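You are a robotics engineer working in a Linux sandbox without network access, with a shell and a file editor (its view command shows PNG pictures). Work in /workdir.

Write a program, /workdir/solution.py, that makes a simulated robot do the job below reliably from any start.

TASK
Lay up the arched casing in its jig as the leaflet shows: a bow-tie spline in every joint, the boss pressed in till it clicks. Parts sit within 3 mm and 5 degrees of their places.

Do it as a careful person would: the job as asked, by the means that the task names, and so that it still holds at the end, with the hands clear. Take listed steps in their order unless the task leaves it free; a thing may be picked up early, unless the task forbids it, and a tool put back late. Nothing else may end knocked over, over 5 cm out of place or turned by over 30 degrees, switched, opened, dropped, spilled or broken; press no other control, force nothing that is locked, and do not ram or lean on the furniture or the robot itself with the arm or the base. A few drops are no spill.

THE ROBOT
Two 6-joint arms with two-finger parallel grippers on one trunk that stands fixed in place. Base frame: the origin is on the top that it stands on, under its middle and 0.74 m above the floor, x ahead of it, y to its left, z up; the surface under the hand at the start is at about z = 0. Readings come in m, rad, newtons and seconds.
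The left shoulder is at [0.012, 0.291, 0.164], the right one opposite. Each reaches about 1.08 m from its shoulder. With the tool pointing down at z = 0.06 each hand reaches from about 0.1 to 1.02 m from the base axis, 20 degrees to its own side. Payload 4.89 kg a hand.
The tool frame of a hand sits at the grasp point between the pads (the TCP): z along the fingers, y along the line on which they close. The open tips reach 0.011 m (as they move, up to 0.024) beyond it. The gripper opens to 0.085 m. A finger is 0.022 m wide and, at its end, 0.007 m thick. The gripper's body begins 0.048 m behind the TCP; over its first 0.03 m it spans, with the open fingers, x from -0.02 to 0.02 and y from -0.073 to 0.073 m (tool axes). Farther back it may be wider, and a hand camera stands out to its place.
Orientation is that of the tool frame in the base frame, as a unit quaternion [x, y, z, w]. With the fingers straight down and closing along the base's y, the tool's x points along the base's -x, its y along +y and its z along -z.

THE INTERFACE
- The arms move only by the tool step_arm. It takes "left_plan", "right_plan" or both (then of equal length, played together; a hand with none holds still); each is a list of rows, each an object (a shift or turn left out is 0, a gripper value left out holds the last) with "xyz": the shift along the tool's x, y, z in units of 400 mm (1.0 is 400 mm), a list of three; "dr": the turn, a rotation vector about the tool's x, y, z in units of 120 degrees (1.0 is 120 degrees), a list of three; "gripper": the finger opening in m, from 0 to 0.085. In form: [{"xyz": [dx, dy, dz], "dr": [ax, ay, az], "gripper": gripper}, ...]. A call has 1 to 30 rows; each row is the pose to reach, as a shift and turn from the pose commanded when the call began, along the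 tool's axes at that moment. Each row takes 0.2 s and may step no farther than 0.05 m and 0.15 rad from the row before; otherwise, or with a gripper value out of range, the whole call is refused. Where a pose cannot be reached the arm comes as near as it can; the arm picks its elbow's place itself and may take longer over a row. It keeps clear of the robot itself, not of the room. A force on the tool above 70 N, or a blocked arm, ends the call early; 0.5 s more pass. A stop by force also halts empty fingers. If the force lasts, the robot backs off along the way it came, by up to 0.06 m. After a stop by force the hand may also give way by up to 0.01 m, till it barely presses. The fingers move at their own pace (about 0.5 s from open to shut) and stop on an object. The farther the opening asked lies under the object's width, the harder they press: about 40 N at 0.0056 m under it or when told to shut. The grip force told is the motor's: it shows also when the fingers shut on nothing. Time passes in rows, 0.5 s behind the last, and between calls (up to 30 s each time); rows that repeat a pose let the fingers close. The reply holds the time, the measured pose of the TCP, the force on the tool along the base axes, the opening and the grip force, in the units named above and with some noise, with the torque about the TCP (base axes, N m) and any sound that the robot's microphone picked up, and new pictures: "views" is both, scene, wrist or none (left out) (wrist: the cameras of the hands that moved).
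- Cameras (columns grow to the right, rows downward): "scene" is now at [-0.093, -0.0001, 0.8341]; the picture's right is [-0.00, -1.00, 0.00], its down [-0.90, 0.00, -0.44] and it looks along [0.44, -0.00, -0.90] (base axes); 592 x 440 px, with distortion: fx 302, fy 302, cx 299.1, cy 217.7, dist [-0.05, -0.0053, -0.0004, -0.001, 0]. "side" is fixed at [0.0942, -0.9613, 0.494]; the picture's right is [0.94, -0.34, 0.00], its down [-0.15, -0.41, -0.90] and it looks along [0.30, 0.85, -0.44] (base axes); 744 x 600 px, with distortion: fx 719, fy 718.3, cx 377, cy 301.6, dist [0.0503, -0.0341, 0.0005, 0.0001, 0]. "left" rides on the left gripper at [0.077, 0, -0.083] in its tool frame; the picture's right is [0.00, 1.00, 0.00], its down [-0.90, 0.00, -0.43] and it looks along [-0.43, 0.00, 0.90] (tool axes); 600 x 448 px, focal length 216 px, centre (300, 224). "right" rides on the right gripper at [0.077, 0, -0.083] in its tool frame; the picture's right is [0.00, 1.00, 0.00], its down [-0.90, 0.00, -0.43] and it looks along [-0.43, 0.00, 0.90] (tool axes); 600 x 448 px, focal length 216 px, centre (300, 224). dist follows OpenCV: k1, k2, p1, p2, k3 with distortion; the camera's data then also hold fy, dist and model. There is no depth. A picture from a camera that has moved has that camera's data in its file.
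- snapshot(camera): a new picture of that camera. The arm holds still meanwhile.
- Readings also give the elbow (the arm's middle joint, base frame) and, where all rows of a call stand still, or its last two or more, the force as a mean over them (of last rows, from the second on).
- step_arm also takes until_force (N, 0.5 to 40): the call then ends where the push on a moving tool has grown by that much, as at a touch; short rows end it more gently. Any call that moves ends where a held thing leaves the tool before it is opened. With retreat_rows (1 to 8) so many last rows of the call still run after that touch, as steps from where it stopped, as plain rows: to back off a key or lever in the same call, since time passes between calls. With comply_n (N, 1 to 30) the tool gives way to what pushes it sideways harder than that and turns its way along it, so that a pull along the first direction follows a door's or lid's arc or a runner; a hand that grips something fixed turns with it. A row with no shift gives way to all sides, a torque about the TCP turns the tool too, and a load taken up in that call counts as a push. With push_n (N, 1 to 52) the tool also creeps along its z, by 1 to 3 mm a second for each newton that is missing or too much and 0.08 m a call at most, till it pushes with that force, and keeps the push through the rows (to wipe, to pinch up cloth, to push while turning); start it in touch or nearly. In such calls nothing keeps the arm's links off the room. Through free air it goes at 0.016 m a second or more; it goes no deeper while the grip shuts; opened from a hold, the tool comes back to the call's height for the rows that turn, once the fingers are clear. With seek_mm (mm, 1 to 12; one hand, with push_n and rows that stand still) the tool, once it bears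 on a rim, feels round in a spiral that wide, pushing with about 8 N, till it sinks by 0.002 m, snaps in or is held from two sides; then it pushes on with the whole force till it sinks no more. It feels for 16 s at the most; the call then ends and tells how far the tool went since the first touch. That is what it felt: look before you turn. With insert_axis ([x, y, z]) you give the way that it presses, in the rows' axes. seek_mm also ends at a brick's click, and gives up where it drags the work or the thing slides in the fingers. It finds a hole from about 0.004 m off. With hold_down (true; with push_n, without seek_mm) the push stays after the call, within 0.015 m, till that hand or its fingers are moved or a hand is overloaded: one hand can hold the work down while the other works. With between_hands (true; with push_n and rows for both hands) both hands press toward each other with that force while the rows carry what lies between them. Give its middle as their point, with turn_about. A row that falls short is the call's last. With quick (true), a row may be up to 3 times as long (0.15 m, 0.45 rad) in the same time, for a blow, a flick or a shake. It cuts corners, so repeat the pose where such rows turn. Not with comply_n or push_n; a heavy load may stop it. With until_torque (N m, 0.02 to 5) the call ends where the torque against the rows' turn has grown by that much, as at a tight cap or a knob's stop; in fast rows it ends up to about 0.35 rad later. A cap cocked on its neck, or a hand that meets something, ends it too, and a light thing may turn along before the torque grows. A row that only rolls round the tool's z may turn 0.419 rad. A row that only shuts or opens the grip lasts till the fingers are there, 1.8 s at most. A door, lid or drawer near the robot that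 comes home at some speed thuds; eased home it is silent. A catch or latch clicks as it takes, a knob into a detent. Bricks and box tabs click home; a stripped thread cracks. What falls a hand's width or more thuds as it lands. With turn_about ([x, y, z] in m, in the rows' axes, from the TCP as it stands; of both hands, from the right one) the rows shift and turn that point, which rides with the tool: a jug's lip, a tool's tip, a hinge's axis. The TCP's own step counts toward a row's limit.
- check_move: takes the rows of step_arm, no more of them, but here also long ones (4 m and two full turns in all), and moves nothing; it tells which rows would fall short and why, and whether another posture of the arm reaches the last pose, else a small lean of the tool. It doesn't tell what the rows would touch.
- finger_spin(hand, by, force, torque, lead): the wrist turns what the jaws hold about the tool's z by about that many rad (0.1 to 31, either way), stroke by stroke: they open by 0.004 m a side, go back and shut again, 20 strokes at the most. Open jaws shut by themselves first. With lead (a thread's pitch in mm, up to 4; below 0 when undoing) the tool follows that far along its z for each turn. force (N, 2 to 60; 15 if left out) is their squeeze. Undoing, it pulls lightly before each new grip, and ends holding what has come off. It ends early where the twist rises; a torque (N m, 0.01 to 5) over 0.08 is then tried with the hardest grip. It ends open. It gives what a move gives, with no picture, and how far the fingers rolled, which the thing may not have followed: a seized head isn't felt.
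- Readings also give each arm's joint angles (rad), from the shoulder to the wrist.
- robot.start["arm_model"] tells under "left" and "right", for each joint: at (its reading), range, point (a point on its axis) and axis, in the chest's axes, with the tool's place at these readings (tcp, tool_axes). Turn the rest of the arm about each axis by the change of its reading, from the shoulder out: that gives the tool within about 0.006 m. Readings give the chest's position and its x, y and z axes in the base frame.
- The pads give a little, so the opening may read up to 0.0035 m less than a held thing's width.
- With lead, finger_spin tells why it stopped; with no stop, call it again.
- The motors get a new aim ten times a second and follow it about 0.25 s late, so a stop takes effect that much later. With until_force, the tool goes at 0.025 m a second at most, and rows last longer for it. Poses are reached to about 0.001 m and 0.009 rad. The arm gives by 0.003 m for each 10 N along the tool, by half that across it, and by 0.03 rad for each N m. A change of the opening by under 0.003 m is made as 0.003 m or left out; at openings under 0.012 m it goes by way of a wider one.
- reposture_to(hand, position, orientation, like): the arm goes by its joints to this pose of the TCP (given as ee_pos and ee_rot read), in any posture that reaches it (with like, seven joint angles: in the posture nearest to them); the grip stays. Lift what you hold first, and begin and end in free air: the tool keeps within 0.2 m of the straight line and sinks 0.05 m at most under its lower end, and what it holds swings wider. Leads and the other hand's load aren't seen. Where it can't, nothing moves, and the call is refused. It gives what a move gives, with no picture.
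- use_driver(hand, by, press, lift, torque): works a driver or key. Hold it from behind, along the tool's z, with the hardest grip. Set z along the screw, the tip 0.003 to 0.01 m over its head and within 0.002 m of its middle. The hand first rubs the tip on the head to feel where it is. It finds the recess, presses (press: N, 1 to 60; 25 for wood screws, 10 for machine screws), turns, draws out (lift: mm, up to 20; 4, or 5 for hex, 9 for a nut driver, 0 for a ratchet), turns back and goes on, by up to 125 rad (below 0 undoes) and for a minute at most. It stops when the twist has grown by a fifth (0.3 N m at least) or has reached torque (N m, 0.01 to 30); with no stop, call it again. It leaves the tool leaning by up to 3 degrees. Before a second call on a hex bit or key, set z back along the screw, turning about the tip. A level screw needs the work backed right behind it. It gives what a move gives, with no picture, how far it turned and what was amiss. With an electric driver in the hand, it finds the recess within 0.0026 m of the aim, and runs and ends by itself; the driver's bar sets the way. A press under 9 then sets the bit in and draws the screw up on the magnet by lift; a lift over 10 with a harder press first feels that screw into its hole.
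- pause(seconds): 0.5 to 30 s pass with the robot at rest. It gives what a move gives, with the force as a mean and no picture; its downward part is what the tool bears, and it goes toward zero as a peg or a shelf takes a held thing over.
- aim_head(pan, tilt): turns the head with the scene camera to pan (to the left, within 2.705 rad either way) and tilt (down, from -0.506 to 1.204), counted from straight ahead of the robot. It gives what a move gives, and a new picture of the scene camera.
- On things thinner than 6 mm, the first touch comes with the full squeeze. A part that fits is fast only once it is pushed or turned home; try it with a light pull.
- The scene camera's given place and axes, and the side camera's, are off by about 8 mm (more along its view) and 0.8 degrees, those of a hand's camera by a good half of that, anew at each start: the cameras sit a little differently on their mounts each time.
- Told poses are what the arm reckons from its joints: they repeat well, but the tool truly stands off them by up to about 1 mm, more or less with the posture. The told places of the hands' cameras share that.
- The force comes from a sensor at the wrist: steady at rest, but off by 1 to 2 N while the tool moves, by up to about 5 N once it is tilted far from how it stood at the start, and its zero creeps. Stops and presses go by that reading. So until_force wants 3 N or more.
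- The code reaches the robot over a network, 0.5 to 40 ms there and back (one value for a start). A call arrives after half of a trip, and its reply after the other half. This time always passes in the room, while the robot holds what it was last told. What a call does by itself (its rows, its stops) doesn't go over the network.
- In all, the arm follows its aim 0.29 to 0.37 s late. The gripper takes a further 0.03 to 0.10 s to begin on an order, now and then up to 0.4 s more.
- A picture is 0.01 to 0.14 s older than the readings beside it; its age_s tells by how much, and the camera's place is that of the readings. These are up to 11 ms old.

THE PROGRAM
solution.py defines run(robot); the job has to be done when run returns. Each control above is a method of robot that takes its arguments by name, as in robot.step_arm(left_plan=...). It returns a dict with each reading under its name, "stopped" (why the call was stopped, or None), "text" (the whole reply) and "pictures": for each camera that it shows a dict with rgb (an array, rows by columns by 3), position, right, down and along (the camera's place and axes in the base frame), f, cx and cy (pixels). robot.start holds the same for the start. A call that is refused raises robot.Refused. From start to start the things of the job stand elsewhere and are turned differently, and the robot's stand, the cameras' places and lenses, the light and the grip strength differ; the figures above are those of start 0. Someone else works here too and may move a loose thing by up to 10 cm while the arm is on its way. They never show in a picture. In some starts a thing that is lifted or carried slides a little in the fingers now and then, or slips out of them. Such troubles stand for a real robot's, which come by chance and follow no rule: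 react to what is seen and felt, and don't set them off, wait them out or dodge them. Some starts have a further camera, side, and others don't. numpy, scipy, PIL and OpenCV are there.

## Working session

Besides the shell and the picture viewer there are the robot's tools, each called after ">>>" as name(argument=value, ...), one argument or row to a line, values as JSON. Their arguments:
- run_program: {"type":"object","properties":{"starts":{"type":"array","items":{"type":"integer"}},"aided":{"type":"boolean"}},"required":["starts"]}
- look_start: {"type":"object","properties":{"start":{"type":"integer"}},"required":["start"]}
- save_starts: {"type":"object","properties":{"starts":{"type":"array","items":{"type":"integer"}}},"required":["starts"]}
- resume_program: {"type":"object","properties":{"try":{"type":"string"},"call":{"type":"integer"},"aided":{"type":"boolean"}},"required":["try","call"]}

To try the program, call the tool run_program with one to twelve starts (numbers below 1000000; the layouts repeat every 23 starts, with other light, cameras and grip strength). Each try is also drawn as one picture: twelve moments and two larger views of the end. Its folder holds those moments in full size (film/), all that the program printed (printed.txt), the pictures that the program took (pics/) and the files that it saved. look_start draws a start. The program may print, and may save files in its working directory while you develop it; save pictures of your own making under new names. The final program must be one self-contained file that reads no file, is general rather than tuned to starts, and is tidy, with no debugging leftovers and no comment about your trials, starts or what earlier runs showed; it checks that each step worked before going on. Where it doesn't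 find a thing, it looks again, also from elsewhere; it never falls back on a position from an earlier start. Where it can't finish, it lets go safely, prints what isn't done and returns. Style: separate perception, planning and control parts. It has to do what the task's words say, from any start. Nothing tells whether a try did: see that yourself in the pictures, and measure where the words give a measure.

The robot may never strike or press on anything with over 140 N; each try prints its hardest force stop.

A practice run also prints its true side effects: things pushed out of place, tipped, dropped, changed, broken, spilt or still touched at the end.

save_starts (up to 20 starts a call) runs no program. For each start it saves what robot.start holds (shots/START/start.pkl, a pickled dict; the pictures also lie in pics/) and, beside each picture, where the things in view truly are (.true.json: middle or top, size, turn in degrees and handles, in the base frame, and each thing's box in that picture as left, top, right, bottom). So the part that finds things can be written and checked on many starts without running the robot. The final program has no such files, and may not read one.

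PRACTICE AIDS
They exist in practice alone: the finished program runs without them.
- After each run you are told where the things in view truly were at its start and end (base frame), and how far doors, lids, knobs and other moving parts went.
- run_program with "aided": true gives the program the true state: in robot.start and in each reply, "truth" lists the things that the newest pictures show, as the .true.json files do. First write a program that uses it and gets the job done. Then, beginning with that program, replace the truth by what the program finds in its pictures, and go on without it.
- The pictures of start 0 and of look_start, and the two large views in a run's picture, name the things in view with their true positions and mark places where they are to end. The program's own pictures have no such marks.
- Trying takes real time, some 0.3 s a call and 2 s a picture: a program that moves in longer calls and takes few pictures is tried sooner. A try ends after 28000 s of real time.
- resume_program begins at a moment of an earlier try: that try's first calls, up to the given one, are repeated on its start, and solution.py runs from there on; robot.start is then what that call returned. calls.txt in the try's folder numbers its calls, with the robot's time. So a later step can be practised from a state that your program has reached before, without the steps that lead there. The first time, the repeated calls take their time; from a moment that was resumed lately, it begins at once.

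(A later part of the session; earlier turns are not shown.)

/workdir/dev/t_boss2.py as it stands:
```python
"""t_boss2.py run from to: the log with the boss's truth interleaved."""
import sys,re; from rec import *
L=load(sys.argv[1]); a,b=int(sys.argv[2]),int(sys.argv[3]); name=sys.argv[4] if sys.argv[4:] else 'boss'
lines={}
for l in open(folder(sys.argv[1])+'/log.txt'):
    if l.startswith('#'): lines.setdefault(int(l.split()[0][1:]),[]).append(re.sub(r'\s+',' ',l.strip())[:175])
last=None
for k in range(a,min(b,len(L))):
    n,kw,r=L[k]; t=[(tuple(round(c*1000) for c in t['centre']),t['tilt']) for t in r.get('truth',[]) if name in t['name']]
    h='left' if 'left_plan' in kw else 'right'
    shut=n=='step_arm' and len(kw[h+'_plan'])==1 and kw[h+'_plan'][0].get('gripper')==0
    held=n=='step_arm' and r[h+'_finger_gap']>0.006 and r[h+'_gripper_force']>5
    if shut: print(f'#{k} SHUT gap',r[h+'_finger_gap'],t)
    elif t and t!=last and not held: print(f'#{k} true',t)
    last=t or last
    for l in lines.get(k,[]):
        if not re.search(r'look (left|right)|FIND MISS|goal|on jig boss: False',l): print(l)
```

```bash
cd /workdir/dev; python t_boss2.py 24:7 360 540 | head -110; python t_boss2.py 24:8 340 360; python t_boss2.py 24:3 320 345
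```

```text
#360 true [((283, -460, 10), 0)]
#365 SHUT gap 0.0275 [((284, -460, 10), 1)]
#367 true [((496, -94, 10), 180)]
#367 SABOTAGE
#368 SETBACK a part slipped out of the fingers
#372 SHIFT boss (495.9,-95.7,19.7 yaw74.3 tilt180.0) left w0.027 cost 53.5 lean 0 -> (419.3,-207.7,19.7 yaw74.3 tilt180.0)
#376 SETBACK there is no room for the fingers
#378 SETBACK no boss can be reached
#378 SHIFT boss (495.8,-94.1,19.7 yaw53.4 tilt180.0) left w0.027 cost 48.5 lean 0 -> (419.3,-207.7,19.7 yaw53.4 tilt180.0)
#384 SHUT gap 0.0282 [((496, -94, 10), 180)]
#385 set down at (419.3,-207.7,19.7 yaw53.4 tilt180.0)
#386 true [((440, -162, 10), 180)]
#386 step_arm {} ['stopped in row 5 (left hand): the held thing left the tool'] [0.4189, -0.2068, 0.0859] [-0.3, -0.8, 0.2] 0.0
#386 TRAVEL FAILED
#387 SETBACK a part slipped out of the fingers
#389 SHIFT boss (440.2,-162.2,19.7 yaw29.6 tilt180.0) left w0.027 cost 31.9 lean 30 -> (530.8,-192.6,13.9 yaw119.6 tilt90.0)
#396 SHUT gap 0.0 [((428, -154, 10), 180)]
#396 step_arm {} ['stopped in row 1 (left hand): the force on the tool passed its limit at 70 N (the readings are from after the stop)'] [0.4451, -0.1755, 0.0345] [-0.1, -0.9,
#397 SHUT gap 0.0 [((428, -154, 10), 180)]
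#400 SETBACK the fingers did not shut on the part
#400 SEAT boss (431.7,-161.6,-0.0 yaw8.2 tilt0.0) left w0.027 cost 0.0 lean 0 -> (444.4,69.2,43.0 yaw-90.2 tilt0.0)
#404 SETBACK a part is not where it was
#404 SHIFT boss (427.7,-154.3,19.7 yaw-125.5 tilt180.0) left w0.027 cost 49.9 lean 20 -> (369.3,-207.7,19.7 yaw-125.5 tilt180.0)
#408 SETBACK there is no room for the fingers
#408 SHIFT boss (427.7,-153.1,19.7 yaw-125.3 tilt180.0) left w0.027 cost 51.0 lean 30 -> (369.3,-207.7,19.7 yaw-125.3 tilt180.0)
#414 SHUT gap 0.0256 [((430, -154, 11), 172)]
#415 set down at (369.3,-207.7,19.7 yaw-125.3 tilt180.0)
#419 step_arm {'until_force': 5} ['stopped in row 3 (left hand): TOUCH'] [0.3677, -0.2223, 0.0373] [-0.7, -0.6, -0.7] 0.0141
#420 true [((369, -208, 10), 180)]
#422 SHIFT boss (369.1,-207.2,19.7 yaw-125.6 tilt180.0) left w0.027 cost 47.4 lean 0 -> (339.3,-217.7,19.7 yaw-125.6 tilt180.0)
#428 SHUT gap 0.0275 [((370, -208, 11), 179)]
#429 set down at (339.3,-217.7,19.7 yaw-125.6 tilt180.0)
#433 step_arm {'until_force': 5} ['stopped in row 3 (left hand): TOUCH'] [0.3399, -0.2179, 0.0262] [0.6, -1.1, 1.2] 0.0275
#436 SHIFT boss (339.8,-217.9,19.7 yaw60.9 tilt180.0) right w0.027 cost 30.7 lean 30 -> (369.5,-237.6,13.9 yaw-179.1 tilt90.0)
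#447 SHUT gap 0.0282 [((340, -219, 10), 180)]
#448 set down at (369.5,-237.6,13.9 yaw-179.1 tilt90.0)
#449 true [((308, -164, 15), 92)]
#449 step_arm {} ['stopped in row 20 (right hand): the held thing left the tool'] [0.3619, -0.2647, 0.0817] [-0.1, -0.1, 0.3] 0.0
#449 TRAVEL FAILED
#450 true [((310, -161, 14), 90)]
#450 SETBACK a part slipped out of the fingers
#452 SHIFT boss (320.5,-164.7,13.9 yaw-111.8 tilt90.0) left w0.027 cost 22.4 lean 30 -> (313.8,-212.1,4.7 yaw128.2 tilt46.0)
#462 SHUT gap 0.0 [((312, -157, 14), 90)]
#463 SHUT gap 0.0 [((312, -157, 14), 90)]
#464 true [((313, -155, 14), 90)]
#466 SETBACK the fingers did not shut on the part
#466 SEAT boss (308.8,-154.4,0.0 yaw23.0 tilt0.0) left w0.027 cost 3.1 lean 30 -> (444.4,69.2,43.0 yaw-90.2 tilt0.0)
#472 SHUT gap 0.0198 [((309, -155, 14), 87)]
#473 true [((309, -155, 14), 90)]
#475 SETBACK the fingers did not shut on the part
#475 SEAT boss (308.8,-154.4,0.0 yaw23.0 tilt0.0) left w0.027 cost 3.1 lean 30 -> (444.4,69.2,43.0 yaw-60.2 tilt0.0)
#479 SETBACK a part is not where it was
#481 SETBACK no boss can be reached
#481 SHIFT boss (318.3,-156.2,13.9 yaw-99.3 tilt90.0) left w0.027 cost 22.3 lean 30 -> (320.5,-200.7,4.7 yaw-9.3 tilt46.0)
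#487 SHUT gap 0.0 [((310, -154, 14), 90)]
#488 SHUT gap 0.0 [((310, -154, 14), 90)]
#491 SETBACK the fingers did not shut on the part
#491 SHIFT boss (319.3,-154.6,13.9 yaw-94.2 tilt90.0) left w0.027 cost 22.3 lean 30 -> (319.9,-200.7,4.7 yaw-4.2 tilt46.0)
#497 SHUT gap 0.0 [((309, -155, 14), 90)]
#498 SHUT gap 0.0 [((309, -155, 14), 90)]
#499 true [((309, -160, 14), 90)]
#501 SETBACK the fingers did not shut on the part
#501 SHIFT boss (318.8,-160.0,13.9 yaw-86.4 tilt90.0) left w0.027 cost 17.1 lean 31 -> (325.2,-203.8,4.7 yaw-56.4 tilt46.0)
#504 SETBACK there is no room for the fingers
#504 SHIFT boss (318.9,-160.0,13.9 yaw-88.4 tilt90.0) left w0.027 cost 22.9 lean 30 -> (265.4,-204.0,4.7 yaw-58.4 tilt46.0)
#510 SHUT gap 0.0 [((309, -154, 14), 90)]
#511 SHUT gap 0.0 [((309, -154, 14), 90)]
#514 SETBACK the fingers did not shut on the part
#514 SHIFT boss (319.0,-153.3,13.9 yaw-85.9 tilt90.0) left w0.027 cost 22.8 lean 30 -> (266.4,-207.2,4.7 yaw-85.9 tilt46.0)
#520 SHUT gap 0.0 [((309, -154, 14), 90)]
#521 SHUT gap 0.0 [((309, -154, 14), 90)]
#522 true [((309, -158, 14), 90)]
#524 SETBACK the fingers did not shut on the part
#524 SHIFT boss (318.7,-157.5,13.9 yaw-89.5 tilt90.0) left w0.027 cost 21.1 lean 31 -> (325.4,-204.1,4.7 yaw-59.5 tilt46.0)
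#531 SHUT gap 0.0 [((311, -158, 14), 90)]
#532 SHUT gap 0.0 [((311, -158, 14), 90)]
#533 true [((311, -157, 14), 90)]
#535 SETBACK the fingers did not shut on the part
#340 true [((414, -428, 10), 0)]
#345 SHUT gap 0.0283 [((414, -426, 11), 6)]
#347 true [((496, -93, 10), 180)]
#347 SABOTAGE
#348 SETBACK a part slipped out of the fingers
#352 on jig boss: (496.5,-92.8,20.0 yaw169.2 tilt179.4)
#354 SETBACK no boss can be reached
#356 SETBACK no boss can be reached
#358 SETBACK no boss can be reached
#320 true [((310, -271, 10), 0)]
#321 pressed 0.4
#321 == top left spline t=527.0
#321 SEAT spline (445.1,-410.1,0.0 yaw150.9 tilt0.0) right w0.0166 cost 1.0 lean 0 -> (409.1,94.4,30.0 yaw9.0 tilt0.0)
#330 SHUT gap 0.0163 [((310, -271, 10), 0)]
#332 step_arm {} ['stopped in row 4 (right hand): the held thing left the tool'] [0.4764, -0.3521, 0.1019] [-0.2, 1.2, 0.9] 0.0
#332 TRAVEL FAILED
#333 SETBACK a part slipped out of the fingers
#335 SEAT spline (455.8,-396.5,0.0 yaw143.8 tilt0.0) right w0.0166 cost 1.0 lean 0 -> (409.1,94.4,30.0 yaw9.0 tilt0.0)
#341 SHUT gap 0.0163 [((310, -271, 10), 0)]
```

```bash
cd /workdir; ls; wc -l src/*.py; cat build.sh; cat src/10_shapes.py
```

```text
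arr.sh
build.sh
dev
pics
runs
sab.sh
shots
solution.py
src
start0
view
   387 src/10_shapes.py
   108 src/20_robot.py
   393 src/30_vision.py
   307 src/40_world.py
   414 src/50_plan.py
    86 src/60_control.py
   491 src/70_job.py
   146 src/90_dev.py
  2332 total
#!/bin/bash
# build.sh [dev]: join the sections into solution.py (dev adds the recorder)
cd /workdir
python - <<'P'
import glob
open('dev/sol.py','w').write('\n\n\n'.join(open(f).read().strip('\n') for f in sorted(glob.glob('src/[1-8]*.py')))+'\n')
P
cp dev/sol.py solution.py
[ "$1" = dev ] && cat src/9*.py >> solution.py
exit 0
"""Lay up the arched casing in its jig: keystone, imposts, segments, splines and boss, in the leaflet's order.

The file has five parts: models of the things and of the robot, perception, planning, control, and the job.
Lengths are in metres, angles in radians, and poses are 4x4 matrices in the base frame.
"""
import functools
import itertools
import re
from collections import namedtuple

import cv2
import numpy as np
from numpy.linalg import inv, norm
from scipy.spatial.transform import Rotation

HANDS = ("right", "left")
ALONG_X, ALONG_Y, UP = np.eye(3)
DEG = np.pi / 180


# ======================================================================================================
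# Models: geometry, the things of the job, the robot
# ======================================================================================================

def rigid(shift=(0, 0, 0), turn=(0, 0, 0)):
    """The pose with this translation and rotation vector."""
    pose = np.eye(4)
    pose[:3, :3] = cv2.Rodrigues(np.array(turn, float))[0]
    pose[:3, 3] = shift
    return pose


def about(point, turn):
    """A turn about a point."""
    return rigid(point, turn) @ rigid(-point)


def flat(x=0.0, y=0.0, z=0.0, yaw=0.0):
    """A pose that is turned about the vertical alone."""
    return rigid((x, y, z), (0, 0, yaw))


def moved(pose, shift):
    pose = pose.copy()
    pose[..., :3, 3] += shift
    return pose


def apply(pose, points):
    """Points taken from a pose's frame into the outer one; both may be batches."""
    return points @ pose[..., :3, :3].swapaxes(-1, -2) + pose[..., None, :3, 3]


def unit(vectors):
    return vectors / np.maximum(norm(vectors, axis=-1, keepdims=True), 1e-12)


def turn_between(a, b):
    """The rotation vector from pose a to pose b, in a's axes."""
    return Rotation.from_matrix(a[:3, :3].T @ b[:3, :3]).as_rotvec()


def tilt_of(pose):
    return np.arccos(np.clip(pose[2, 2], -1, 1))


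def blend(a, b, share):
    """The pose that lies a share of the way from a to b."""
    return moved(a, share * (b[:3, 3] - a[:3, 3])) @ rigid(turn=share * turn_between(a, b))


def arc(radius, start, end, pieces):
    angles = np.linspace(start, end, pieces + 1)
    return radius * np.c_[np.cos(angles), np.sin(angles)]


def mirrored(outline):
    return (np.asarray(outline) * [-1, 1])[::-1]


def both_sides(half):
    return np.vstack([half, mirrored(half)])


def widened(outline, by):
    """A counter-clockwise outline with its sides moved outward."""
    sides = unit(np.roll(outline, -1, 0) - outline)
    after = np.c_[sides[:, 1], -sides[:, 0]]
    before = np.roll(after, 1, 0)
    return outline + by * (after + before) / (1 + (after * before).sum(1))[:, None]


def at_height(outline, z):
    return np.c_[outline, np.full(len(outline), z)]


def rim(outline, z, closed=True):
    """The level edges along an outline."""
    corners = at_height(outline, z)
    edges = np.stack([corners, np.roll(corners, -1, 0)], 1)
    return edges if closed else edges[:-1]


def posts(corners, low, high):
    """The upright edges at some corners."""
    return np.stack([at_height(corners, low), at_height(corners, high)], 1)


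def block(outline, low, high):
    """The corners of an upright prism."""
    return np.vstack([at_height(outline, low), at_height(outline, high)])


def box(low, high):
    return np.array(list(itertools.product(*zip(low, high))), float)


def fill(image, points, value):
    """Paint the convex hull of some pixel coordinates."""
    hull = cv2.convexHull(np.clip(points, -5000, 5000).astype(np.float32))
    cv2.fillConvexPoly(image, np.round(hull * 16).astype(np.int32), value, shift=4)


def level(angle):
    """The level direction at an angle from x."""
    return np.array([np.cos(angle), np.sin(angle), 0])


# A way to hold a part: the point between the pads, the direction in which they close, the width, how awkward it is.
Grip = namedtuple("Grip", "centre closing width cost")


def with_offsets(grip, *offsets, width=None):
    """A grip, and the more awkward ones with the pads slid sideways along their faces."""
    across = np.cross(UP, grip.closing)
    return [grip] + [Grip(grip.centre + side * by * across, grip.closing, width or grip.width, grip.cost + 4 + 2 * k)
                     for k, by in enumerate(offsets) for side in (1, -1)]


class Shape:
    """A rigid thing in its own frame, standing on z = 0.

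    edges: its visible edges; layers: (outline, bottom, top), later ones replacing earlier ones;
    blocks: convex pieces that cover it; turns: the yaws that leave it alike; twins: other turns about its
    centre that do; tips: the turns by which it can fall over; topples: turns from which it falls back flat;
    sunk: how much of it ends up hidden in its place; proud: how far above that it is let go, to be pressed home.
    Its rests are its poses on a flat ground, its leans those against a step.
    """
    CELL = 0.00025

    def __init__(self, name, edges, layers, blocks, grips=(), turns=(0,), twins=(), tips=(), topples=(),
                 sunk=0.0, proud=0.0):
        self.name, self.edges, self.blocks = name, np.vstack(edges), blocks
        self.grips, self.turns, self.sunk, self.proud = grips, turns, sunk, proud
        self.corners = np.vstack(blocks)
        self.low, self.high = self.corners.min(0), self.corners.max(0)
        self.centre = (self.low + self.high) / 2
        self.radius = norm(self.corners - self.centre, axis=1).max()
        self.twins = [about(self.centre, turn) for turn in [*np.outer(turns, UP), *twins]]
        self.rests = [np.eye(4)] + [self._resting(turn) for turn in tips]
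        self.leans = [self._resting(share * np.array(turn)) for turn in tips for share in (1 / 3, 2 / 3)]
        self.topples = [self._resting(turn) for turn in topples]
        columns, rows = ((self.high - self.low)[:2] / self.CELL).astype(int) + 5
        self.bottom, self.top = np.full((2, rows, columns), -1, np.float32)
        for outline, bottom, top in layers:
            cells = np.round(self._cells(outline) * 16).astype(np.int32)
            cv2.fillPoly(self.bottom, [cells], float(max(bottom, self.edges[..., 2].min())), shift=4)
            cv2.fillPoly(self.top, [cells], float(top), shift=4)
        self.top = cv2.erode(self.top, np.ones((3, 3), np.uint8))
        highest = np.argwhere(self.top == self.top.max()).mean(0)[::-1]
        self.crown = np.r_[self.low[:2] + (highest - 2) * self.CELL, self.top.max()]

    def _cells(self, points):
        return (points[..., :2] - self.low[:2]) / self.CELL + 2

    def _resting(self, turn):
        pose = rigid(turn=turn)
        corners = apply(pose, self.corners)
        return moved(pose, -np.r_[apply(pose, self.centre[None])[0, :2], corners[:, 2].min()])

    def contains(self, points):
        """Which points, given in this shape's frame, lie within it."""
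        cells = np.clip(np.round(self._cells(points)).astype(int), 0, np.array(self.top.shape[::-1]) - 1)
        cell, z = (cells[..., 1], cells[..., 0]), points[..., 2]
        return (z < self.top[cell] - 0.0002) & (z > self.bottom[cell] + 0.0002)

    def hides(self, points, eye):
        """Which points this shape hides from the eye, all given in its frame."""
        rays = unit(eye - points) + 1e-9
        ends = (np.stack([self.low, self.high])[:, None] - points) / rays
        enter, leave = np.maximum(ends.min(0).max(1), 0.0008), ends.max(0).min(1)
        near = np.flatnonzero(enter < leave)
        steps = enter[near, None] + (leave - enter)[near, None] * np.linspace(0, 1, 30) ** 1.5
        hidden = np.zeros(len(points), bool)
        hidden[near] = self.contains(points[near, None] + rays[near, None] * steps[..., None]).any(1)
        return hidden


# Sizes of the jig and the parts. The jig's origin is the centre of the arch, and its y points to the keystone.
JIG_TOP, JIG_FLOOR = 0.024, 0.018
INNER, MIDDLE, OUTER = 0.128, 0.154, 0.180
THICK, POCKET_FLOOR, HEAD_TOP = 0.022, 0.012, 0.030
KEY_ANGLE, SEGMENT_ANGLE = 9 * DEG, 40.5 * DEG
KEY_MIDDLE, HOLE_MIDDLE = 0.1656, 0.1885
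BOSS_STEM, BOSS_TOP = 0.009, 0.0197


def pocket(mouth, inward):
    """The outline of a half bow-tie that starts at mouth and runs at the angle inward."""
    along = np.array([np.cos(inward), np.sin(inward)])
    across = np.array([along[1], -along[0]])
    return mouth + np.array([[0.006, 0], [0.0105, 0.0184], [-0.0105, 0.0184], [-0.006, 0]]) @ [across, along]


def make_jig():
    plate = both_sides([[0.2095, -0.066], [0.2095, 0.2216]])
    inner, outer = INNER - 0.0005, OUTER + 0.0005
    recess = both_sides(np.vstack([
        arc(inner, np.arcsin(0.126 / inner), 0.004, 16),
        [[0.1235, 0.0005], [0.1235, -0.0485], [0.1845, -0.0485], [0.1845, 0.0005]],
        arc(outer, 0.004, np.arccos(0.029 / outer), 16), [[0.033, 0.2055]]]))
    mouth = widened(recess, 0.0006)
    edges = [rim(plate, JIG_TOP), rim(plate, 0), rim(mouth, JIG_TOP - 0.0003), rim(recess, JIG_FLOOR + 0.0004)]
    return Shape("jig", edges, [(plate, 0, JIG_TOP), (mouth, 0, JIG_FLOOR)], [block(plate, 0, JIG_TOP)])


def make_keystone():
    def side(distance):
        return np.array([distance * np.tan(KEY_ANGLE) + 0.0001, distance - KEY_MIDDLE])

    foot, neck, crown = side(0.1262), side(0.1724), side(0.2053)
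    notch = pocket(side(MIDDLE * np.cos(KEY_ANGLE)), np.pi - KEY_ANGLE)
    body, head = both_sides([foot, crown]), both_sides([neck, crown])
    flank = np.vstack([foot, notch[::-1], neck])
    hole = arc(0.0077, np.pi / 8, 2 * np.pi + np.pi / 8, 8)[:-1] + [0, HOLE_MIDDLE - KEY_MIDDLE]
    edges = [rim(np.vstack([mirrored(flank), flank]), THICK, False), rim(widened(head, -0.0003), HEAD_TOP - 0.0016),
             rim(widened(head, -0.0015), HEAD_TOP), rim(hole, HEAD_TOP), rim(body, 0.0007),
             rim(notch, POCKET_FLOOR), rim(mirrored(notch), POCKET_FLOOR),
             posts(body[[0, 3]], 0.001, THICK - 0.001), posts(body[1:3], 0.001, HEAD_TOP - 0.001)]
    layers = [(body, 0, THICK), (head, 0, HEAD_TOP - 0.0016), (widened(head, -0.0015), 0, HEAD_TOP),
              (hole, 0, 0.02), (notch, 0, POCKET_FLOOR), (mirrored(notch), 0, POCKET_FLOOR)]
    grips = with_offsets(Grip((0, 0, 0.012), ALONG_Y, 0.079, 0), 0.008) + [Grip((0, 0.006, 0.012), ALONG_X, 0.058, 2)]
    tips = [np.pi / 2 * level(angle * DEG) for angle in (0, 81, 180, -81)] + [170.5 * DEG * ALONG_X]
    return Shape("keystone", edges, layers, [block(body, 0, THICK), block(head, 0, HEAD_TOP)], grips,
                 tips=tips, sunk=JIG_TOP - JIG_FLOOR)


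def make_impost():
    body = both_sides([[0.03, -0.024], [0.03, 0.024]])
    notch = pocket(np.array([0, 0.024]), -np.pi / 2)
    edges = [rim(np.vstack([body[:2], notch[::-1], body[2:]]), THICK), rim(widened(body, -0.0005), 0.0005),
             rim(notch, POCKET_FLOOR), posts(body, 0.001, THICK - 0.001), posts(notch, POCKET_FLOOR, THICK - 0.001)]
    grips = (with_offsets(Grip((0, 0, 0.011), ALONG_X, 0.060, 0), 0.012)
             + with_offsets(Grip((0, 0, 0.011), ALONG_Y, 0.048, 0.2), 0.016))
    tips = [np.pi / 2 * level(angle * DEG) for angle in (0, 90, 180, -90)] + [np.pi * ALONG_X]
    return Shape("impost", edges, [(body, 0, THICK), (notch, 0, POCKET_FLOOR)], [block(body, 0, THICK)], grips,
                 tips=tips, sunk=JIG_TOP - JIG_FLOOR)


def make_segment():
    end = (np.pi - SEGMENT_ANGLE) / 2
    outer, inner = (arc(radius, end, np.pi - end, 6) - [0, MIDDLE] for radius in (OUTER + 0.0002, INNER))
    notch = pocket((outer[0] + inner[0]) / 2, end + np.pi / 2)
    body, face = np.vstack([outer, inner[::-1]]), np.vstack([inner[0], notch[::-1], outer[0]])
    edges = [rim(np.vstack([face, outer[1:-1], mirrored(face), inner[-2:0:-1]]), THICK), rim(body, 0.001),
             rim(notch, POCKET_FLOOR), rim(mirrored(notch), POCKET_FLOOR),
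             posts(both_sides(notch[[0, 3]]), POCKET_FLOOR, THICK - 0.001),
             posts(body[[0, 6, 7, 13]], 0.001, THICK - 0.001)]
    layers = [(body, 0, THICK), (notch, 0, POCKET_FLOOR), (mirrored(notch), 0, POCKET_FLOOR)]
    blocks = [block(np.vstack([outer[k:k + 2], inner[k:k + 2]]), 0, THICK) for k in range(6)]
    grips = [Grip(MIDDLE * (radial - ALONG_Y) + 0.011 * UP, radial, 0.0525, k ** 2)
             for k in range(-2, 3) for radial in [level((90 - 5 * k) * DEG)]]
    grips += [grip._replace(closing=UP, width=THICK) for grip in grips[::2]]
    sides = np.array([level(angle) for angle in (0, end, -end, np.pi - SEGMENT_ANGLE / 12, np.pi + SEGMENT_ANGLE / 12)])
    return Shape("segment", edges, layers, blocks, grips, tips=[*(np.pi / 2 * sides), np.pi * ALONG_X],
                 topples=50 * DEG * sides, sunk=JIG_TOP - JIG_FLOOR)


def make_spline():
    body = both_sides([[0.01, -0.018], [0.00555, 0], [0.01, 0.018]])
    edges = [rim(body, 0.0233), rim(body, 0.002), posts(body[[0, 2, 3, 5]], 0.002, 0.023)]
    blocks = [block(body[[0, 1, 4, 5]], 0, 0.024), block(body[1:5], 0, 0.024)]
    grips = (with_offsets(Grip((0, 0, 0.012), ALONG_Y, 0.036, 0), 0.006, 0.01)
             + with_offsets(Grip((0, 0, 0.012), ALONG_X, 0.0166, 1), 0.011, width=0.02)
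             + [Grip((0, 0, 0.012), UP, 0.024, 0)])
    return Shape("spline", edges, [(body, 0.002, 0.0233)], blocks, grips, turns=(0, np.pi),
                 twins=np.pi * np.eye(3)[:2], tips=np.pi / 2 * np.eye(3)[:2], sunk=THICK - POCKET_FLOOR)


def make_boss():
    cap, stem, dome = (arc(radius, 0, 2 * np.pi, sides)[:-1]
                       for radius, sides in ((0.0139, 16), (0.0065, 8), (0.0051, 8)))
    grips = [grip for angle in np.arange(6) * np.pi / 6
             for grip in with_offsets(Grip((0, 0, 0.014), level(angle), 0.027, 0), 0.006)]
    return Shape("boss", [rim(cap, BOSS_TOP), rim(dome, BOSS_TOP), rim(cap, BOSS_STEM), rim(stem, 0.0005)],
                 [(cap, BOSS_STEM, BOSS_TOP), (stem, 0, BOSS_TOP)],
                 [block(cap, BOSS_STEM, BOSS_TOP), block(stem, 0, BOSS_STEM)], grips,
                 turns=np.arange(12) * np.pi / 6, twins=np.outer(np.arange(0, 360, 2) * DEG, UP),
                 tips=np.outer([46, 90, 180], DEG * ALONG_X), sunk=BOSS_STEM, proud=0.004)


def make_leaflet():
    corners = np.array([[x, y, z] for x in (-0.21, 0.21) for y, z in ((0, 0), (0.177, 0.265), (0.193, 0))])
    return Shape("leaflet", [corners[[[0, 1], [1, 4], [4, 3], [3, 0]]]], [], [corners])


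JIG, LEAFLET = make_jig(), make_leaflet()
KEYSTONE, IMPOST, SEGMENT, SPLINE, BOSS = make_keystone(), make_impost(), make_segment(), make_spline(), make_boss()
PART_SHAPES = (SEGMENT, KEYSTONE, IMPOST, SPLINE, BOSS)


class Thing:
    """A shape at a pose, and from how far it was last measured."""

    def __init__(self, shape, pose, seen_from=np.inf):
        self.shape, self.pose, self.seen_from = shape, pose, seen_from

    @property
    def middle(self):
        return apply(self.pose, self.shape.centre[None])[0]

    @property
    def blocks(self):
        return [apply(self.pose, corners) for corners in self.shape.blocks]

    @property
    def corners(self):
        return apply(self.pose, self.shape.corners)

    @property
    def crown(self):
        return apply(self.pose, self.shape.crown[None])[0]

    @property
    def upright(self):
        return tilt_of(self.pose) < 20 * DEG

    @property
    def propped(self):
        """Whether it lies on, or leans against, something else than the table."""
        off_rest = min(abs(tilt_of(self.pose) - tilt_of(rest)) for rest in self.shape.rests)
        return self.corners[:, 2].min() > 0.008 or off_rest > 7 * DEG


class Slot:
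    """A place in the jig: its pose in the jig's frame, the slots it joins, and the part in it, if any."""

    def __init__(self, name, shape, pose, mates=()):
        self.name, self.shape, self.pose, self.mates, self.part = name, shape, pose, mates, None


def along_arch(by):
    """A segment's pose, in its own frame, after it has slid a short way along its recess."""
    return flat(by, 0, 0, -by / MIDDLE)


def misfits(shape):
    """How a part can miss its place, in that place's frame: slid along the arch, or caught on its pocket's rim."""
    if shape is SPLINE:
        length = shape.high[1] - shape.low[1]
        return [flat(z=shape.sunk)] + [moved(about(side * length / 2 * ALONG_Y, -side * shape.sunk / length * ALONG_X),
                                             -0.002 * side * ALONG_Y) for side in (1, -1)]
    return [along_arch(by) for by in (0.003, -0.003) if shape is SEGMENT]


def make_slots():
    """The places in the leaflet's order."""
    def on_arch(angle, z):
        return flat(MIDDLE * np.cos(angle), MIDDLE * np.sin(angle), z, angle - np.pi / 2)

    keystone = Slot("keystone", KEYSTONE, flat(0, KEY_MIDDLE, JIG_FLOOR))
    imposts, segments, splines = [], [], []
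    for side, sign, foot in (("right", 1, 0), ("left", -1, np.pi)):
        impost = Slot(f"{side} impost", IMPOST, flat(sign * MIDDLE, -0.024, JIG_FLOOR))
        lower = Slot(f"lower {side} segment", SEGMENT, on_arch(foot + sign * 0.5 * SEGMENT_ANGLE, JIG_FLOOR), [impost])
        upper = Slot(f"upper {side} segment", SEGMENT, on_arch(foot + sign * 1.5 * SEGMENT_ANGLE, JIG_FLOOR),
                     [lower, keystone])
        chain = [impost, lower, upper, keystone]
        for k, joint in enumerate(("bottom", "middle", "top")):
            pose = on_arch(foot + sign * k * SEGMENT_ANGLE, JIG_FLOOR + POCKET_FLOOR) @ flat(yaw=np.pi / 2)
            splines.append(Slot(f"{joint} {side} spline", SPLINE, pose, chain[k:k + 2]))
        imposts.append(impost)
        segments += [lower, upper]
    boss = Slot("boss", BOSS, flat(0, HOLE_MIDDLE, JIG_FLOOR + HEAD_TOP - BOSS_STEM), [keystone])
    return [keystone] + imposts + segments + splines + [boss]
```

```bash
cd /workdir; cat src/70_job.py
```

```text
# ======================================================================================================
# The job
# ======================================================================================================

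class Setback(Exception):
    """A step did not work, and may be tried again in another way."""


class Stuck(Exception):
    """The job cannot go on."""


class Scout:
    """Takes one hand at a time about the table, with the other parked, and keeps the map up to date."""
    HEAD_AIMS = ((0.0, 1.11), (0.3, 1.0), (-0.3, 1.0), (0.0, 0.85))
    JIG_VIEWS = np.array([[x, y, JIG_TOP] for x, y in ((0.12, 0), (0.12, 0.15), (-0.12, 0.15), (-0.12, 0))])

    def __init__(self, driver):
        self.driver, self.world, self.hand = driver, None, None
        self.mounts = {camera: np.eye(4) for camera in HANDS + ("scene",)}

    # ---- moving about --------------------------------------------------------------------------------

    def withdraw_from_start(self):
        """Raise both hands above everything, and fold the arms away."""
        for hand in HANDS:
            start = self.driver.posture(hand)
            raised = np.r_[start[:2], max(start[2], 0.33), start[3:]]
            folded = np.r_[start[0], PARKED[1], 0.38, PARKED[3:5], start[5]]
            postures = sampled(hand, [start, raised, folded, PARKED])
            if postures is None or not self.driver.move(hand, Arm(hand, postures).tools[2::2], FASTEST, WIDEST):
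                raise Stuck(f"the {hand} arm cannot be folded away")

    def use(self, hand):
        """Make a hand the working one, or none, parking the other."""
        if self.hand not in (None, hand) and not self.travel(PARKED):
            raise Setback(f"the {self.hand} arm cannot get out of the way")
        self.hand = hand

    def travel(self, posture, gap=WIDEST, load=None):
        """Bring the working hand to a posture through free space; load: the points of a part that it carries."""
        driver, hand = self.driver, self.hand
        for _ in range(3):
            path = Space(self.world, hand).path(driver.posture(hand), posture, gap, load)
            if path and driver.move(hand, path + path[-1:], FASTEST, gap if load is None else None):
                return True
            if load is not None and not driver.holding(hand):
                break
            self.back_off(0.03, until_force=15)
        return False

    def back_off(self, distance=STANDOFF, **options):
        """Leave a part or a place: first straight up, then along the tool's way out."""
        tool = self.driver.told[self.hand]
        self.driver.move(self.hand, [moved(tool, 0.006 * UP), moved(tool, distance * way_out(tool))], 0.015, **options)

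    # ---- looking -------------------------------------------------------------------------------------

    def arms(self):
        return [Arm(hand, self.driver.posture(hand), self.driver.gap(hand)) for hand in HANDS]

    def view(self, camera, picture=None, arms=None):
        """A new picture of a camera, or an earlier one with the arms as they stood then."""
        blocks = [corners for arm in arms or self.arms() for corners in robot_blocks(arm, camera)]
        return View(picture or self.driver.picture(camera), self.mounts[camera], blocks + MAST_FOOT + [MAST])

    def look(self):
        """Take a picture with the working hand and bring the map up to date."""
        view = self.view(self.hand)
        self.world.read_close_view(view, self.hand)
        return view

    def look_at(self, point):
        """Look down on a point, from another side than the hand faces now."""
        for hand in sorted(HANDS, key=lambda hand: hand != self.hand):
            postures, tools = viewpoints(Space(self.world, hand), [point], [0.2], [0, -0.3, 0.3])
            turns = np.array([norm(turn_between(self.driver.tool(hand), tool)) for tool in tools])
            for posture in postures[np.argsort(np.abs(turns - 1))[:2]]:
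                self.use(hand)
                if self.travel(posture):
                    return self.look()
        raise Setback("a place cannot be looked at")

    def survey(self):
        """Find the table, the jig and the leaflet from the head, then measure the jig with both hands."""
        for pan, tilt in self.HEAD_AIMS:
            picture = self.driver.aim_head(pan, tilt)
            view = self.view("scene", picture)
            blue = view.table_warmth()
            table = None if blue is None else find_table(view, blue)
            jig, leaflet = (None if table is None else find(view, blue, table) for find in (find_jig, find_leaflet))
            if jig and leaflet:
                break
        else:
            raise Stuck("the jig or the leaflet was not found")
        self.world = World(table, jig, leaflet)
        arms = self.arms()
        shots = [(hand, shot) for hand in HANDS[::-1] for shot in self._calibrate_hand(hand)]
        for reaches in ((12, 8, 5, 3), (3, 2, 2)):
            self.mounts["scene"] = calibrate([view], self.mounts["scene"], self.world.jig, 1e-5, reaches)[0]
            view = self.view("scene", picture, arms)
        self.world = World(find_table(view, blue), self.world.jig, find_leaflet(view, blue, table) or leaflet)
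        self.world.read_overview(view)
        for hand, shot in shots:
            self.world.read_close_view(self.view(hand, *shot), hand)
        self._search_table(14)

    def _calibrate_hand(self, hand):
        """Learn how a hand's camera sits on its mount; returns the pictures taken for it."""
        self.use(hand)
        jig, shots = self.world.jig, []
        for posture in calibration_postures(Space(self.world, hand), jig):
            if self.travel(posture):
                shots.append((self.driver.picture(hand), self.arms()))
        if len(shots) < 3:
            raise Stuck(f"the {hand} hand cannot get a look at the jig")
        self.mounts[hand], jig.pose, _ = calibrate_coarsely([self.view(hand, *shot) for shot in shots], jig)
        views = [self.view(hand, *shot) for shot in shots]
        self.mounts[hand], jig.pose, support = calibrate(views, self.mounts[hand], jig, 0.02, (4, 3, 2, 2))
        if support < 0.45:
            raise Stuck(f"the {hand} hand's camera does not make out the jig")
        return shots

    def find_missing(self, last_seen):
        """Look for the parts that are not on the map: where one was last seen, all over the table, and on the jig."""
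        world = self.world
        if last_seen is not None:
            self._search_about(last_seen * [1, 1, 0] + JIG_TOP * UP)
        if world.lacking():
            self.use(None)
            world.read_overview(self.view("scene"))
            self._search_table(5)
        for point in apply(world.jig.pose, self.JIG_VIEWS):
            self._search_about(point)
        self._search_table(8)

    def _search_about(self, point):
        """Look at a point from two sides, for missing parts on the table and on the jig."""
        views = [self.look_at(point) for _ in range(2) if self.world.lacking()]
        for shape in self.world.lacking():
            self.world.find_on_jig(views, shape, point)

    def _search_table(self, looks):
        """Look with the hands wherever a part is most likely to lie, till all are known."""
        for _ in range(looks):
            if not self.world.lacking():
                return
            options = [(worth * (1 if hand == self.hand else 0.5), hand, posture, shown) for hand in HANDS
                       for worth, posture, shown in search_views(Space(self.world, hand), self.world)]
            for _, hand, posture, shown in sorted(options, key=lambda option: -option[0]):
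                self.use(hand)
                if self.travel(posture):
                    self.look()
                    self.world.doubt[shown] *= 0.4
                    break


class Joiner(Scout):
    """Fills the slots one by one.

    load: the part in the fingers, as it lay before, and its carry; tried: the tool poses used for the present slot.
    """
    TRIES_PER_SLOT = 20

    def __init__(self, driver):
        super().__init__(driver)
        self.load, self.tried, self.last_seen = None, [], None

    def assemble(self):
        self.withdraw_from_start()
        self.survey()
        for slot in self.world.slots:
            self.fill(slot)
        self.review()

    def fill(self, slot):
        """Bring a part into a slot, by way of a free spot on the table if it cannot be taken there directly."""
        self.tried, trouble = [], "no way to it was found"
        for _ in range(self.TRIES_PER_SLOT):
            try:
                if self.load:
                    self.put_aside()
                if self.last_seen is not None or not any(part.shape is slot.shape for part in self.world.loose):
                    last_seen, self.last_seen = self.last_seen, None
                    self.find_missing(last_seen)
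                part, carry = self.choose(slot)
                if carry.kind == "drag":
                    self.drag(part, carry)
                elif carry.kind == "shift":
                    self.take(part, carry)
                    self.set_down(carry.goal)
                else:
                    self.take(part, carry)
                    self.seat(slot)
            except Setback as setback:
                trouble = setback
            if slot.part:
                return
        raise Stuck(f"at the {slot.name}, {trouble}")

    def choose(self, slot):
        """The cheapest untried carry that brings a part into a slot, or else to a better place; with its part.

        A part that has fallen on the jig may be in the way, and so comes first.
        """
        parts = [part for part in self.world.loose if part.shape is slot.shape]
        if not parts:
            raise Setback(f"no {slot.shape.name} was found")
        all_moves = [Moves(self.world, hand, part) for part in parts for hand in HANDS]
        for propped, direct in itertools.product((True, False), repeat=2):
            options = []
            for moves in (moves for moves in all_moves if moves.part.propped == propped):
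                way = norm(moves.part.middle - self.driver.tool(moves.hand)[:3, 3])
                extra = 0.9 * (moves.hand != self.hand) + 0.5 * way
                for carries in [moves.to_slot(slot)] if direct else [moves.to_table(), moves.by_dragging()]:
                    carry = self._first_untried(carries, moves.part.pose)
                    options += [(carry.cost + extra, moves.part, carry)] if carry else []
            if options:
                return min(options, key=lambda option: option[0])[1:]
        self.tried = []
        for part in parts:
            self.look_at(part.middle)
        raise Setback(f"no {slot.shape.name} can be reached")

    def _first_untried(self, carries, *poses):
        """The first carry whose tool pose, at its goal and at these poses of the part, was not used before."""
        for carry in carries:
            tools = [pose @ carry.hold for pose in (carry.goal, *poses)]
            if not any(hand == carry.hand and alike(tool, other) for hand, other in self.tried for tool in tools):
                return carry
        return None

    # ---- picking up and putting down -----------------------------------------------------------------

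    def go_over(self, tool, gap):
        """Bring the hand to where it can go straight in to a tool pose; False if it cannot."""
        load = self.load and apply(inv(self.load[1].hold), self.load[0].shape.corners)
        arrived = self.travel(posture_for(self.hand, moved(tool, STANDOFF * way_out(tool))), gap, load)
        self.check_load()
        return arrived and self.driver.can_reach(self.hand, [moved(tool, 0.03 * way_out(tool)), tool])

    def hover(self, tool, gap):
        """Go over a tool pose, or strike it off."""
        if not self.go_over(tool, gap):
            self.tried.append((self.hand, tool))
            raise Setback("the hand cannot get there")

    def check_load(self):
        """Notice if the carried part has left the fingers."""
        if self.load and not self.driver.holding(self.hand):
            self.lose(self.load[0].shape, self.driver.tool(self.hand)[:3, 3])
            self.back_off(0.04)
            raise Setback("a part slipped out of the fingers")

    def lose(self, shape, last_seen):
        """Note that a part has to be looked for, and may have fallen over."""
        self.load, self.last_seen = None, last_seen
        self.world.upset.add(shape)

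    def approach(self, part, carry):
        """Look at a part from close by, then bring the fingers to it; returns the part as it is known now."""
        driver, hand = self.driver, carry.hand
        self.use(hand)
        self.hover(part.pose @ carry.hold, carry.opening)
        self.tried.append((hand, part.pose @ carry.hold))
        self.look()
        seen = self.world.same_part(part)
        if seen is None:
            self.last_seen = part.middle
            raise Setback("a part is not where it was")
        if not Moves(self.world, hand, seen).has_room(carry):
            raise Setback("there is no room for the fingers")
        tool = seen.pose @ carry.hold
        driver.move(hand, [moved(tool, 0.035 * way_out(tool))])
        if not driver.move(hand, [tool], until_force=8):
            self.give_up_on(seen, "the fingers met something")
        return seen

    def give_up_on(self, part, reason):
        """Leave a part that did not feel as expected, and see how it lies."""
        self.back_off()
        self.world.upset.add(part.shape)
        self.last_seen = part.middle
        self.look()
        raise Setback(reason)

    def take(self, part, carry):
        """Grip a part and lift it."""
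        part = self.approach(part, carry)
        hold = settled_hold(inv(part.pose) @ self.driver.tool(self.hand), carry.hold)
        width = self.driver.fingers(self.hand, 0)
        # A fallen part is known less exactly, and any firm hold will do to bring it into the open.
        if not self.driver.holding(self.hand) or (part.upright and abs(width - carry.width) > 0.004):
            self.driver.fingers(self.hand, carry.opening)
            self.give_up_on(part, "the fingers did not shut on the part")
        self.world.loose.remove(part)
        self.load = part, carry._replace(hold=hold)
        self.back_off()
        self.check_load()

    def let_go(self):
        """Open the fingers as far as there is room, and leave the carried part; returns its pose as felt."""
        self.check_load()
        (_, carry), self.load = self.load, None
        tool = self.driver.tool(self.hand)
        roomy = Space(self.world, self.hand).room_along(moved(tool, 0.002 * UP)[None], carry.opening)[0] > 0
        self.driver.fingers(self.hand, carry.opening if roomy else carry.width + RELEASE)
        self.back_off()
        return tool @ inv(carry.hold)

    def set_down(self, goal):
        """Stand the carried part on the table, and see how it stands."""
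        part, carry = self.load
        tool = goal @ carry.hold
        self.hover(tool, carry.width)
        self.driver.move(self.hand, [moved(tool, 0.03 * way_out(tool))])
        self.driver.move(self.hand, [moved(tool, 0.003 * UP), moved(tool, -0.005 * UP)], until_force=5)
        self.let_go()
        self.expect(Thing(part.shape, goal))

    def put_aside(self):
        """Be rid of a part that could not be seated as it is held."""
        part, carry = self.load
        carry = self._first_untried(Moves(self.world, self.hand, part).to_table(carry))
        self.set_down(carry.goal if carry else part.pose)

    def expect(self, part):
        """Put a part on the map where the hand has left it, unless it may have moved on, and check it."""
        if not part.propped:
            self.world.loose.append(part)
        self.world.upset.add(part.shape)
        self.last_seen = part.middle
        self.look()

    def drag(self, part, carry):
        """Slide a part over the table, with the shut fingertips pressing on its top."""
        part = self.approach(part, carry)
        start = self.driver.tool(self.hand)[:3, 3]
        self.driver.press(self.hand, 5, 6, slide=(carry.goal - part.pose)[:3, 3] * [1, 1, 0])
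        shift = (self.driver.tool(self.hand)[:3, 3] - start) * [1, 1, 0]
        self.back_off()
        self.world.loose.remove(part)
        self.expect(Thing(part.shape, moved(part.pose, shift)))

    # ---- seating -------------------------------------------------------------------------------------

    def seat(self, slot):
        """Put the carried part into its slot, and check that it sits there."""
        driver, hand, shape = self.driver, self.hand, slot.shape
        part, carry = self.load
        lift = flat(z=shape.proud)
        hold = inv(self.world.place_of(slot) @ lift) @ carry.goal @ carry.hold
        driver.sounds.clear()
        for _ in range(3):
            self.hover(self.world.place_of(slot) @ lift @ hold, carry.width)
            view = self.view(hand)
            hold = measure_hold(view, driver.tool(hand), shape, hold, carry.width)
            if hold is None:
                raise Setback("the part cannot be made out in the fingers")
            self.load = part, carry._replace(hold=hold)
            goal = self.world.goal_for(view, slot, Thing(shape, driver.tool(hand) @ inv(hold)))
            if goal is None:
                raise Setback("the slot cannot be made out")
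            tool = goal @ lift @ hold
            if Space(self.world, hand).room_along(moved(tool, 0.002 * UP)[None], carry.width)[0] < -0.002:
                raise Setback("the part has shifted too far in the fingers")
            if self.insert(shape, goal @ lift, hold):
                break
            self.back_off()
        else:
            raise Setback("the part does not go in")
        felt = self.let_go()
        self.last_seen = felt[:3, 3]
        if shape in (SPLINE, BOSS):
            self.settle(slot, felt)
        else:
            self.confirm(slot, felt)

    def insert(self, shape, goal, hold):
        """Lower a part into its place by feel; True if it went all the way."""
        driver, hand = self.driver, self.hand

        def at(outward, above):
            return goal @ flat(0, outward, above) @ hold

        def offset():
            return (inv(goal) @ driver.tool(hand) @ inv(hold))[:3, 3]

        entry = shape.sunk - shape.proud + 0.0025
        if shape is SEGMENT:
            # A segment is a wedge: brought in from outside the arch, it clears its neighbours and lines them up.
            driver.move(hand, [at(0.01, THICK + 0.008)])
            if not driver.move(hand, [at(0.01, entry), at(0, entry)], until_force=8) and offset()[1] > 0.002:
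                return False
        else:
            driver.move(hand, [at(0, entry + 0.012)])
        driver.align(hand, at(0, entry))
        driver.move(hand, [at(0, -0.001)], 0.003, until_force=10)
        self.check_load()
        if offset()[2] > 0.0015:
            driver.press(hand, 10)
        if offset()[2] > 0.0015:
            driver.press(hand, 12, seek_mm=3)
            if shape is SEGMENT:
                driver.move(hand, [moved(driver.told[hand], -offset()[0] * goal[:3, 0])], until_force=5)
        return offset()[2] < 0.0025

    def settle(self, slot, felt):
        """Press a part home: the boss is there once it clicks, a spline once its top is felt at the right height."""
        place, height = self.world.place_of(slot), self.press_home(slot)
        if height is None:
            self.confirm(slot, felt)
        elif self._clicked() if slot.shape is BOSS else abs(height) < 0.002:
            slot.part = Thing(slot.shape, place)
        else:
            self.confirm(slot, moved(felt, (place[2, 3] + max(height, 0) - felt[2, 3]) * UP), proud=height > 0.003)

    def press_home(self, slot):
        """Press on a part with the shut fingertips; returns how much too high it stands, or None if out of reach."""
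        driver, hand, shape = self.driver, self.hand, slot.shape
        options = presses(Space(self.world, hand), Thing(shape, self.world.place_of(slot)).crown, [0, 0.15, -0.15])
        options.sort(key=lambda option: option[0] + 0.3 * norm(turn_between(option[1], driver.told[hand])))
        driver.fingers(hand, 0)
        tool = next((tool for _, tool in options[:4] if self.go_over(tool, 0)), None)
        if tool is None:
            return None
        driver.move(hand, [moved(tool, 0.016 * UP)])
        driver.move(hand, [moved(tool, shape.proud * UP)], until_force=5)
        for force in (35, 50) if shape is BOSS else (10,):
            driver.press(hand, force, 12 if shape is BOSS else 4)
            if self._clicked():
                break
        height = driver.tool(hand)[2, 3] - tool[2, 3]
        self.back_off()
        return height

    def _clicked(self):
        return bool(self.driver.sounds) and self.driver.sounds[-1] != "pop"

    def confirm(self, slot, felt, proud=False):
        """See whether a part sits in its slot, from a second side if in doubt; proud: it was felt to stand too high."""
        part, seated = self.world.inspect(self.view(self.hand), slot, felt, proud)
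        if not (part if proud else seated):
            part, seated = self.world.inspect(self.look_at(felt[:3, 3]), slot, felt, proud)
        if seated:
            slot.part = part
        elif part:
            self.world.loose.append(part)
            raise Setback("the part does not sit in its slot")
        else:
            self.lose(slot.shape, felt[:3, 3])
            raise Setback("the part is not seen in its slot")

    # ---- ending --------------------------------------------------------------------------------------

    def review(self):
        """Look the finished arch over, and strike out any part that is not seen to sit in its slot."""
        unseen = list(self.world.slots)
        for slot in 2 * self.world.slots:
            if slot in unseen:
                view = self.look_at(slot.part.middle)
                unseen = [other for other in unseen if not self.world.shows_seated(view, other)]
        for slot in unseen:
            slot.part = None

    def wind_up(self):
        """Put down whatever is still held, and fold the arms away."""
        for _ in range(3):
            try:
                if self.load:
                    self.put_aside()
                return self.use(None)
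            except Setback:
                continue
        if self.load:
            self.driver.move(self.hand, [moved(self.driver.told[self.hand], -0.3 * UP)], until_force=5)
            self.driver.fingers(self.hand, self.load[1].opening)
            self.back_off()


def run(robot):
    joiner = Joiner(Driver(robot))
    for step in (joiner.assemble, joiner.wind_up):
        try:
            step()
        except Exception as reason:  # whatever ends the job early, the hands still have to let go and withdraw
            print(f"Stopped: {reason}.")
    slots = joiner.world.slots if joiner.world else make_slots()
    missing = [slot.name for slot in slots if not slot.part]
    print("Not done: " + ", ".join(missing) + "." if missing else "The casing is laid up, and the boss is home.")
```

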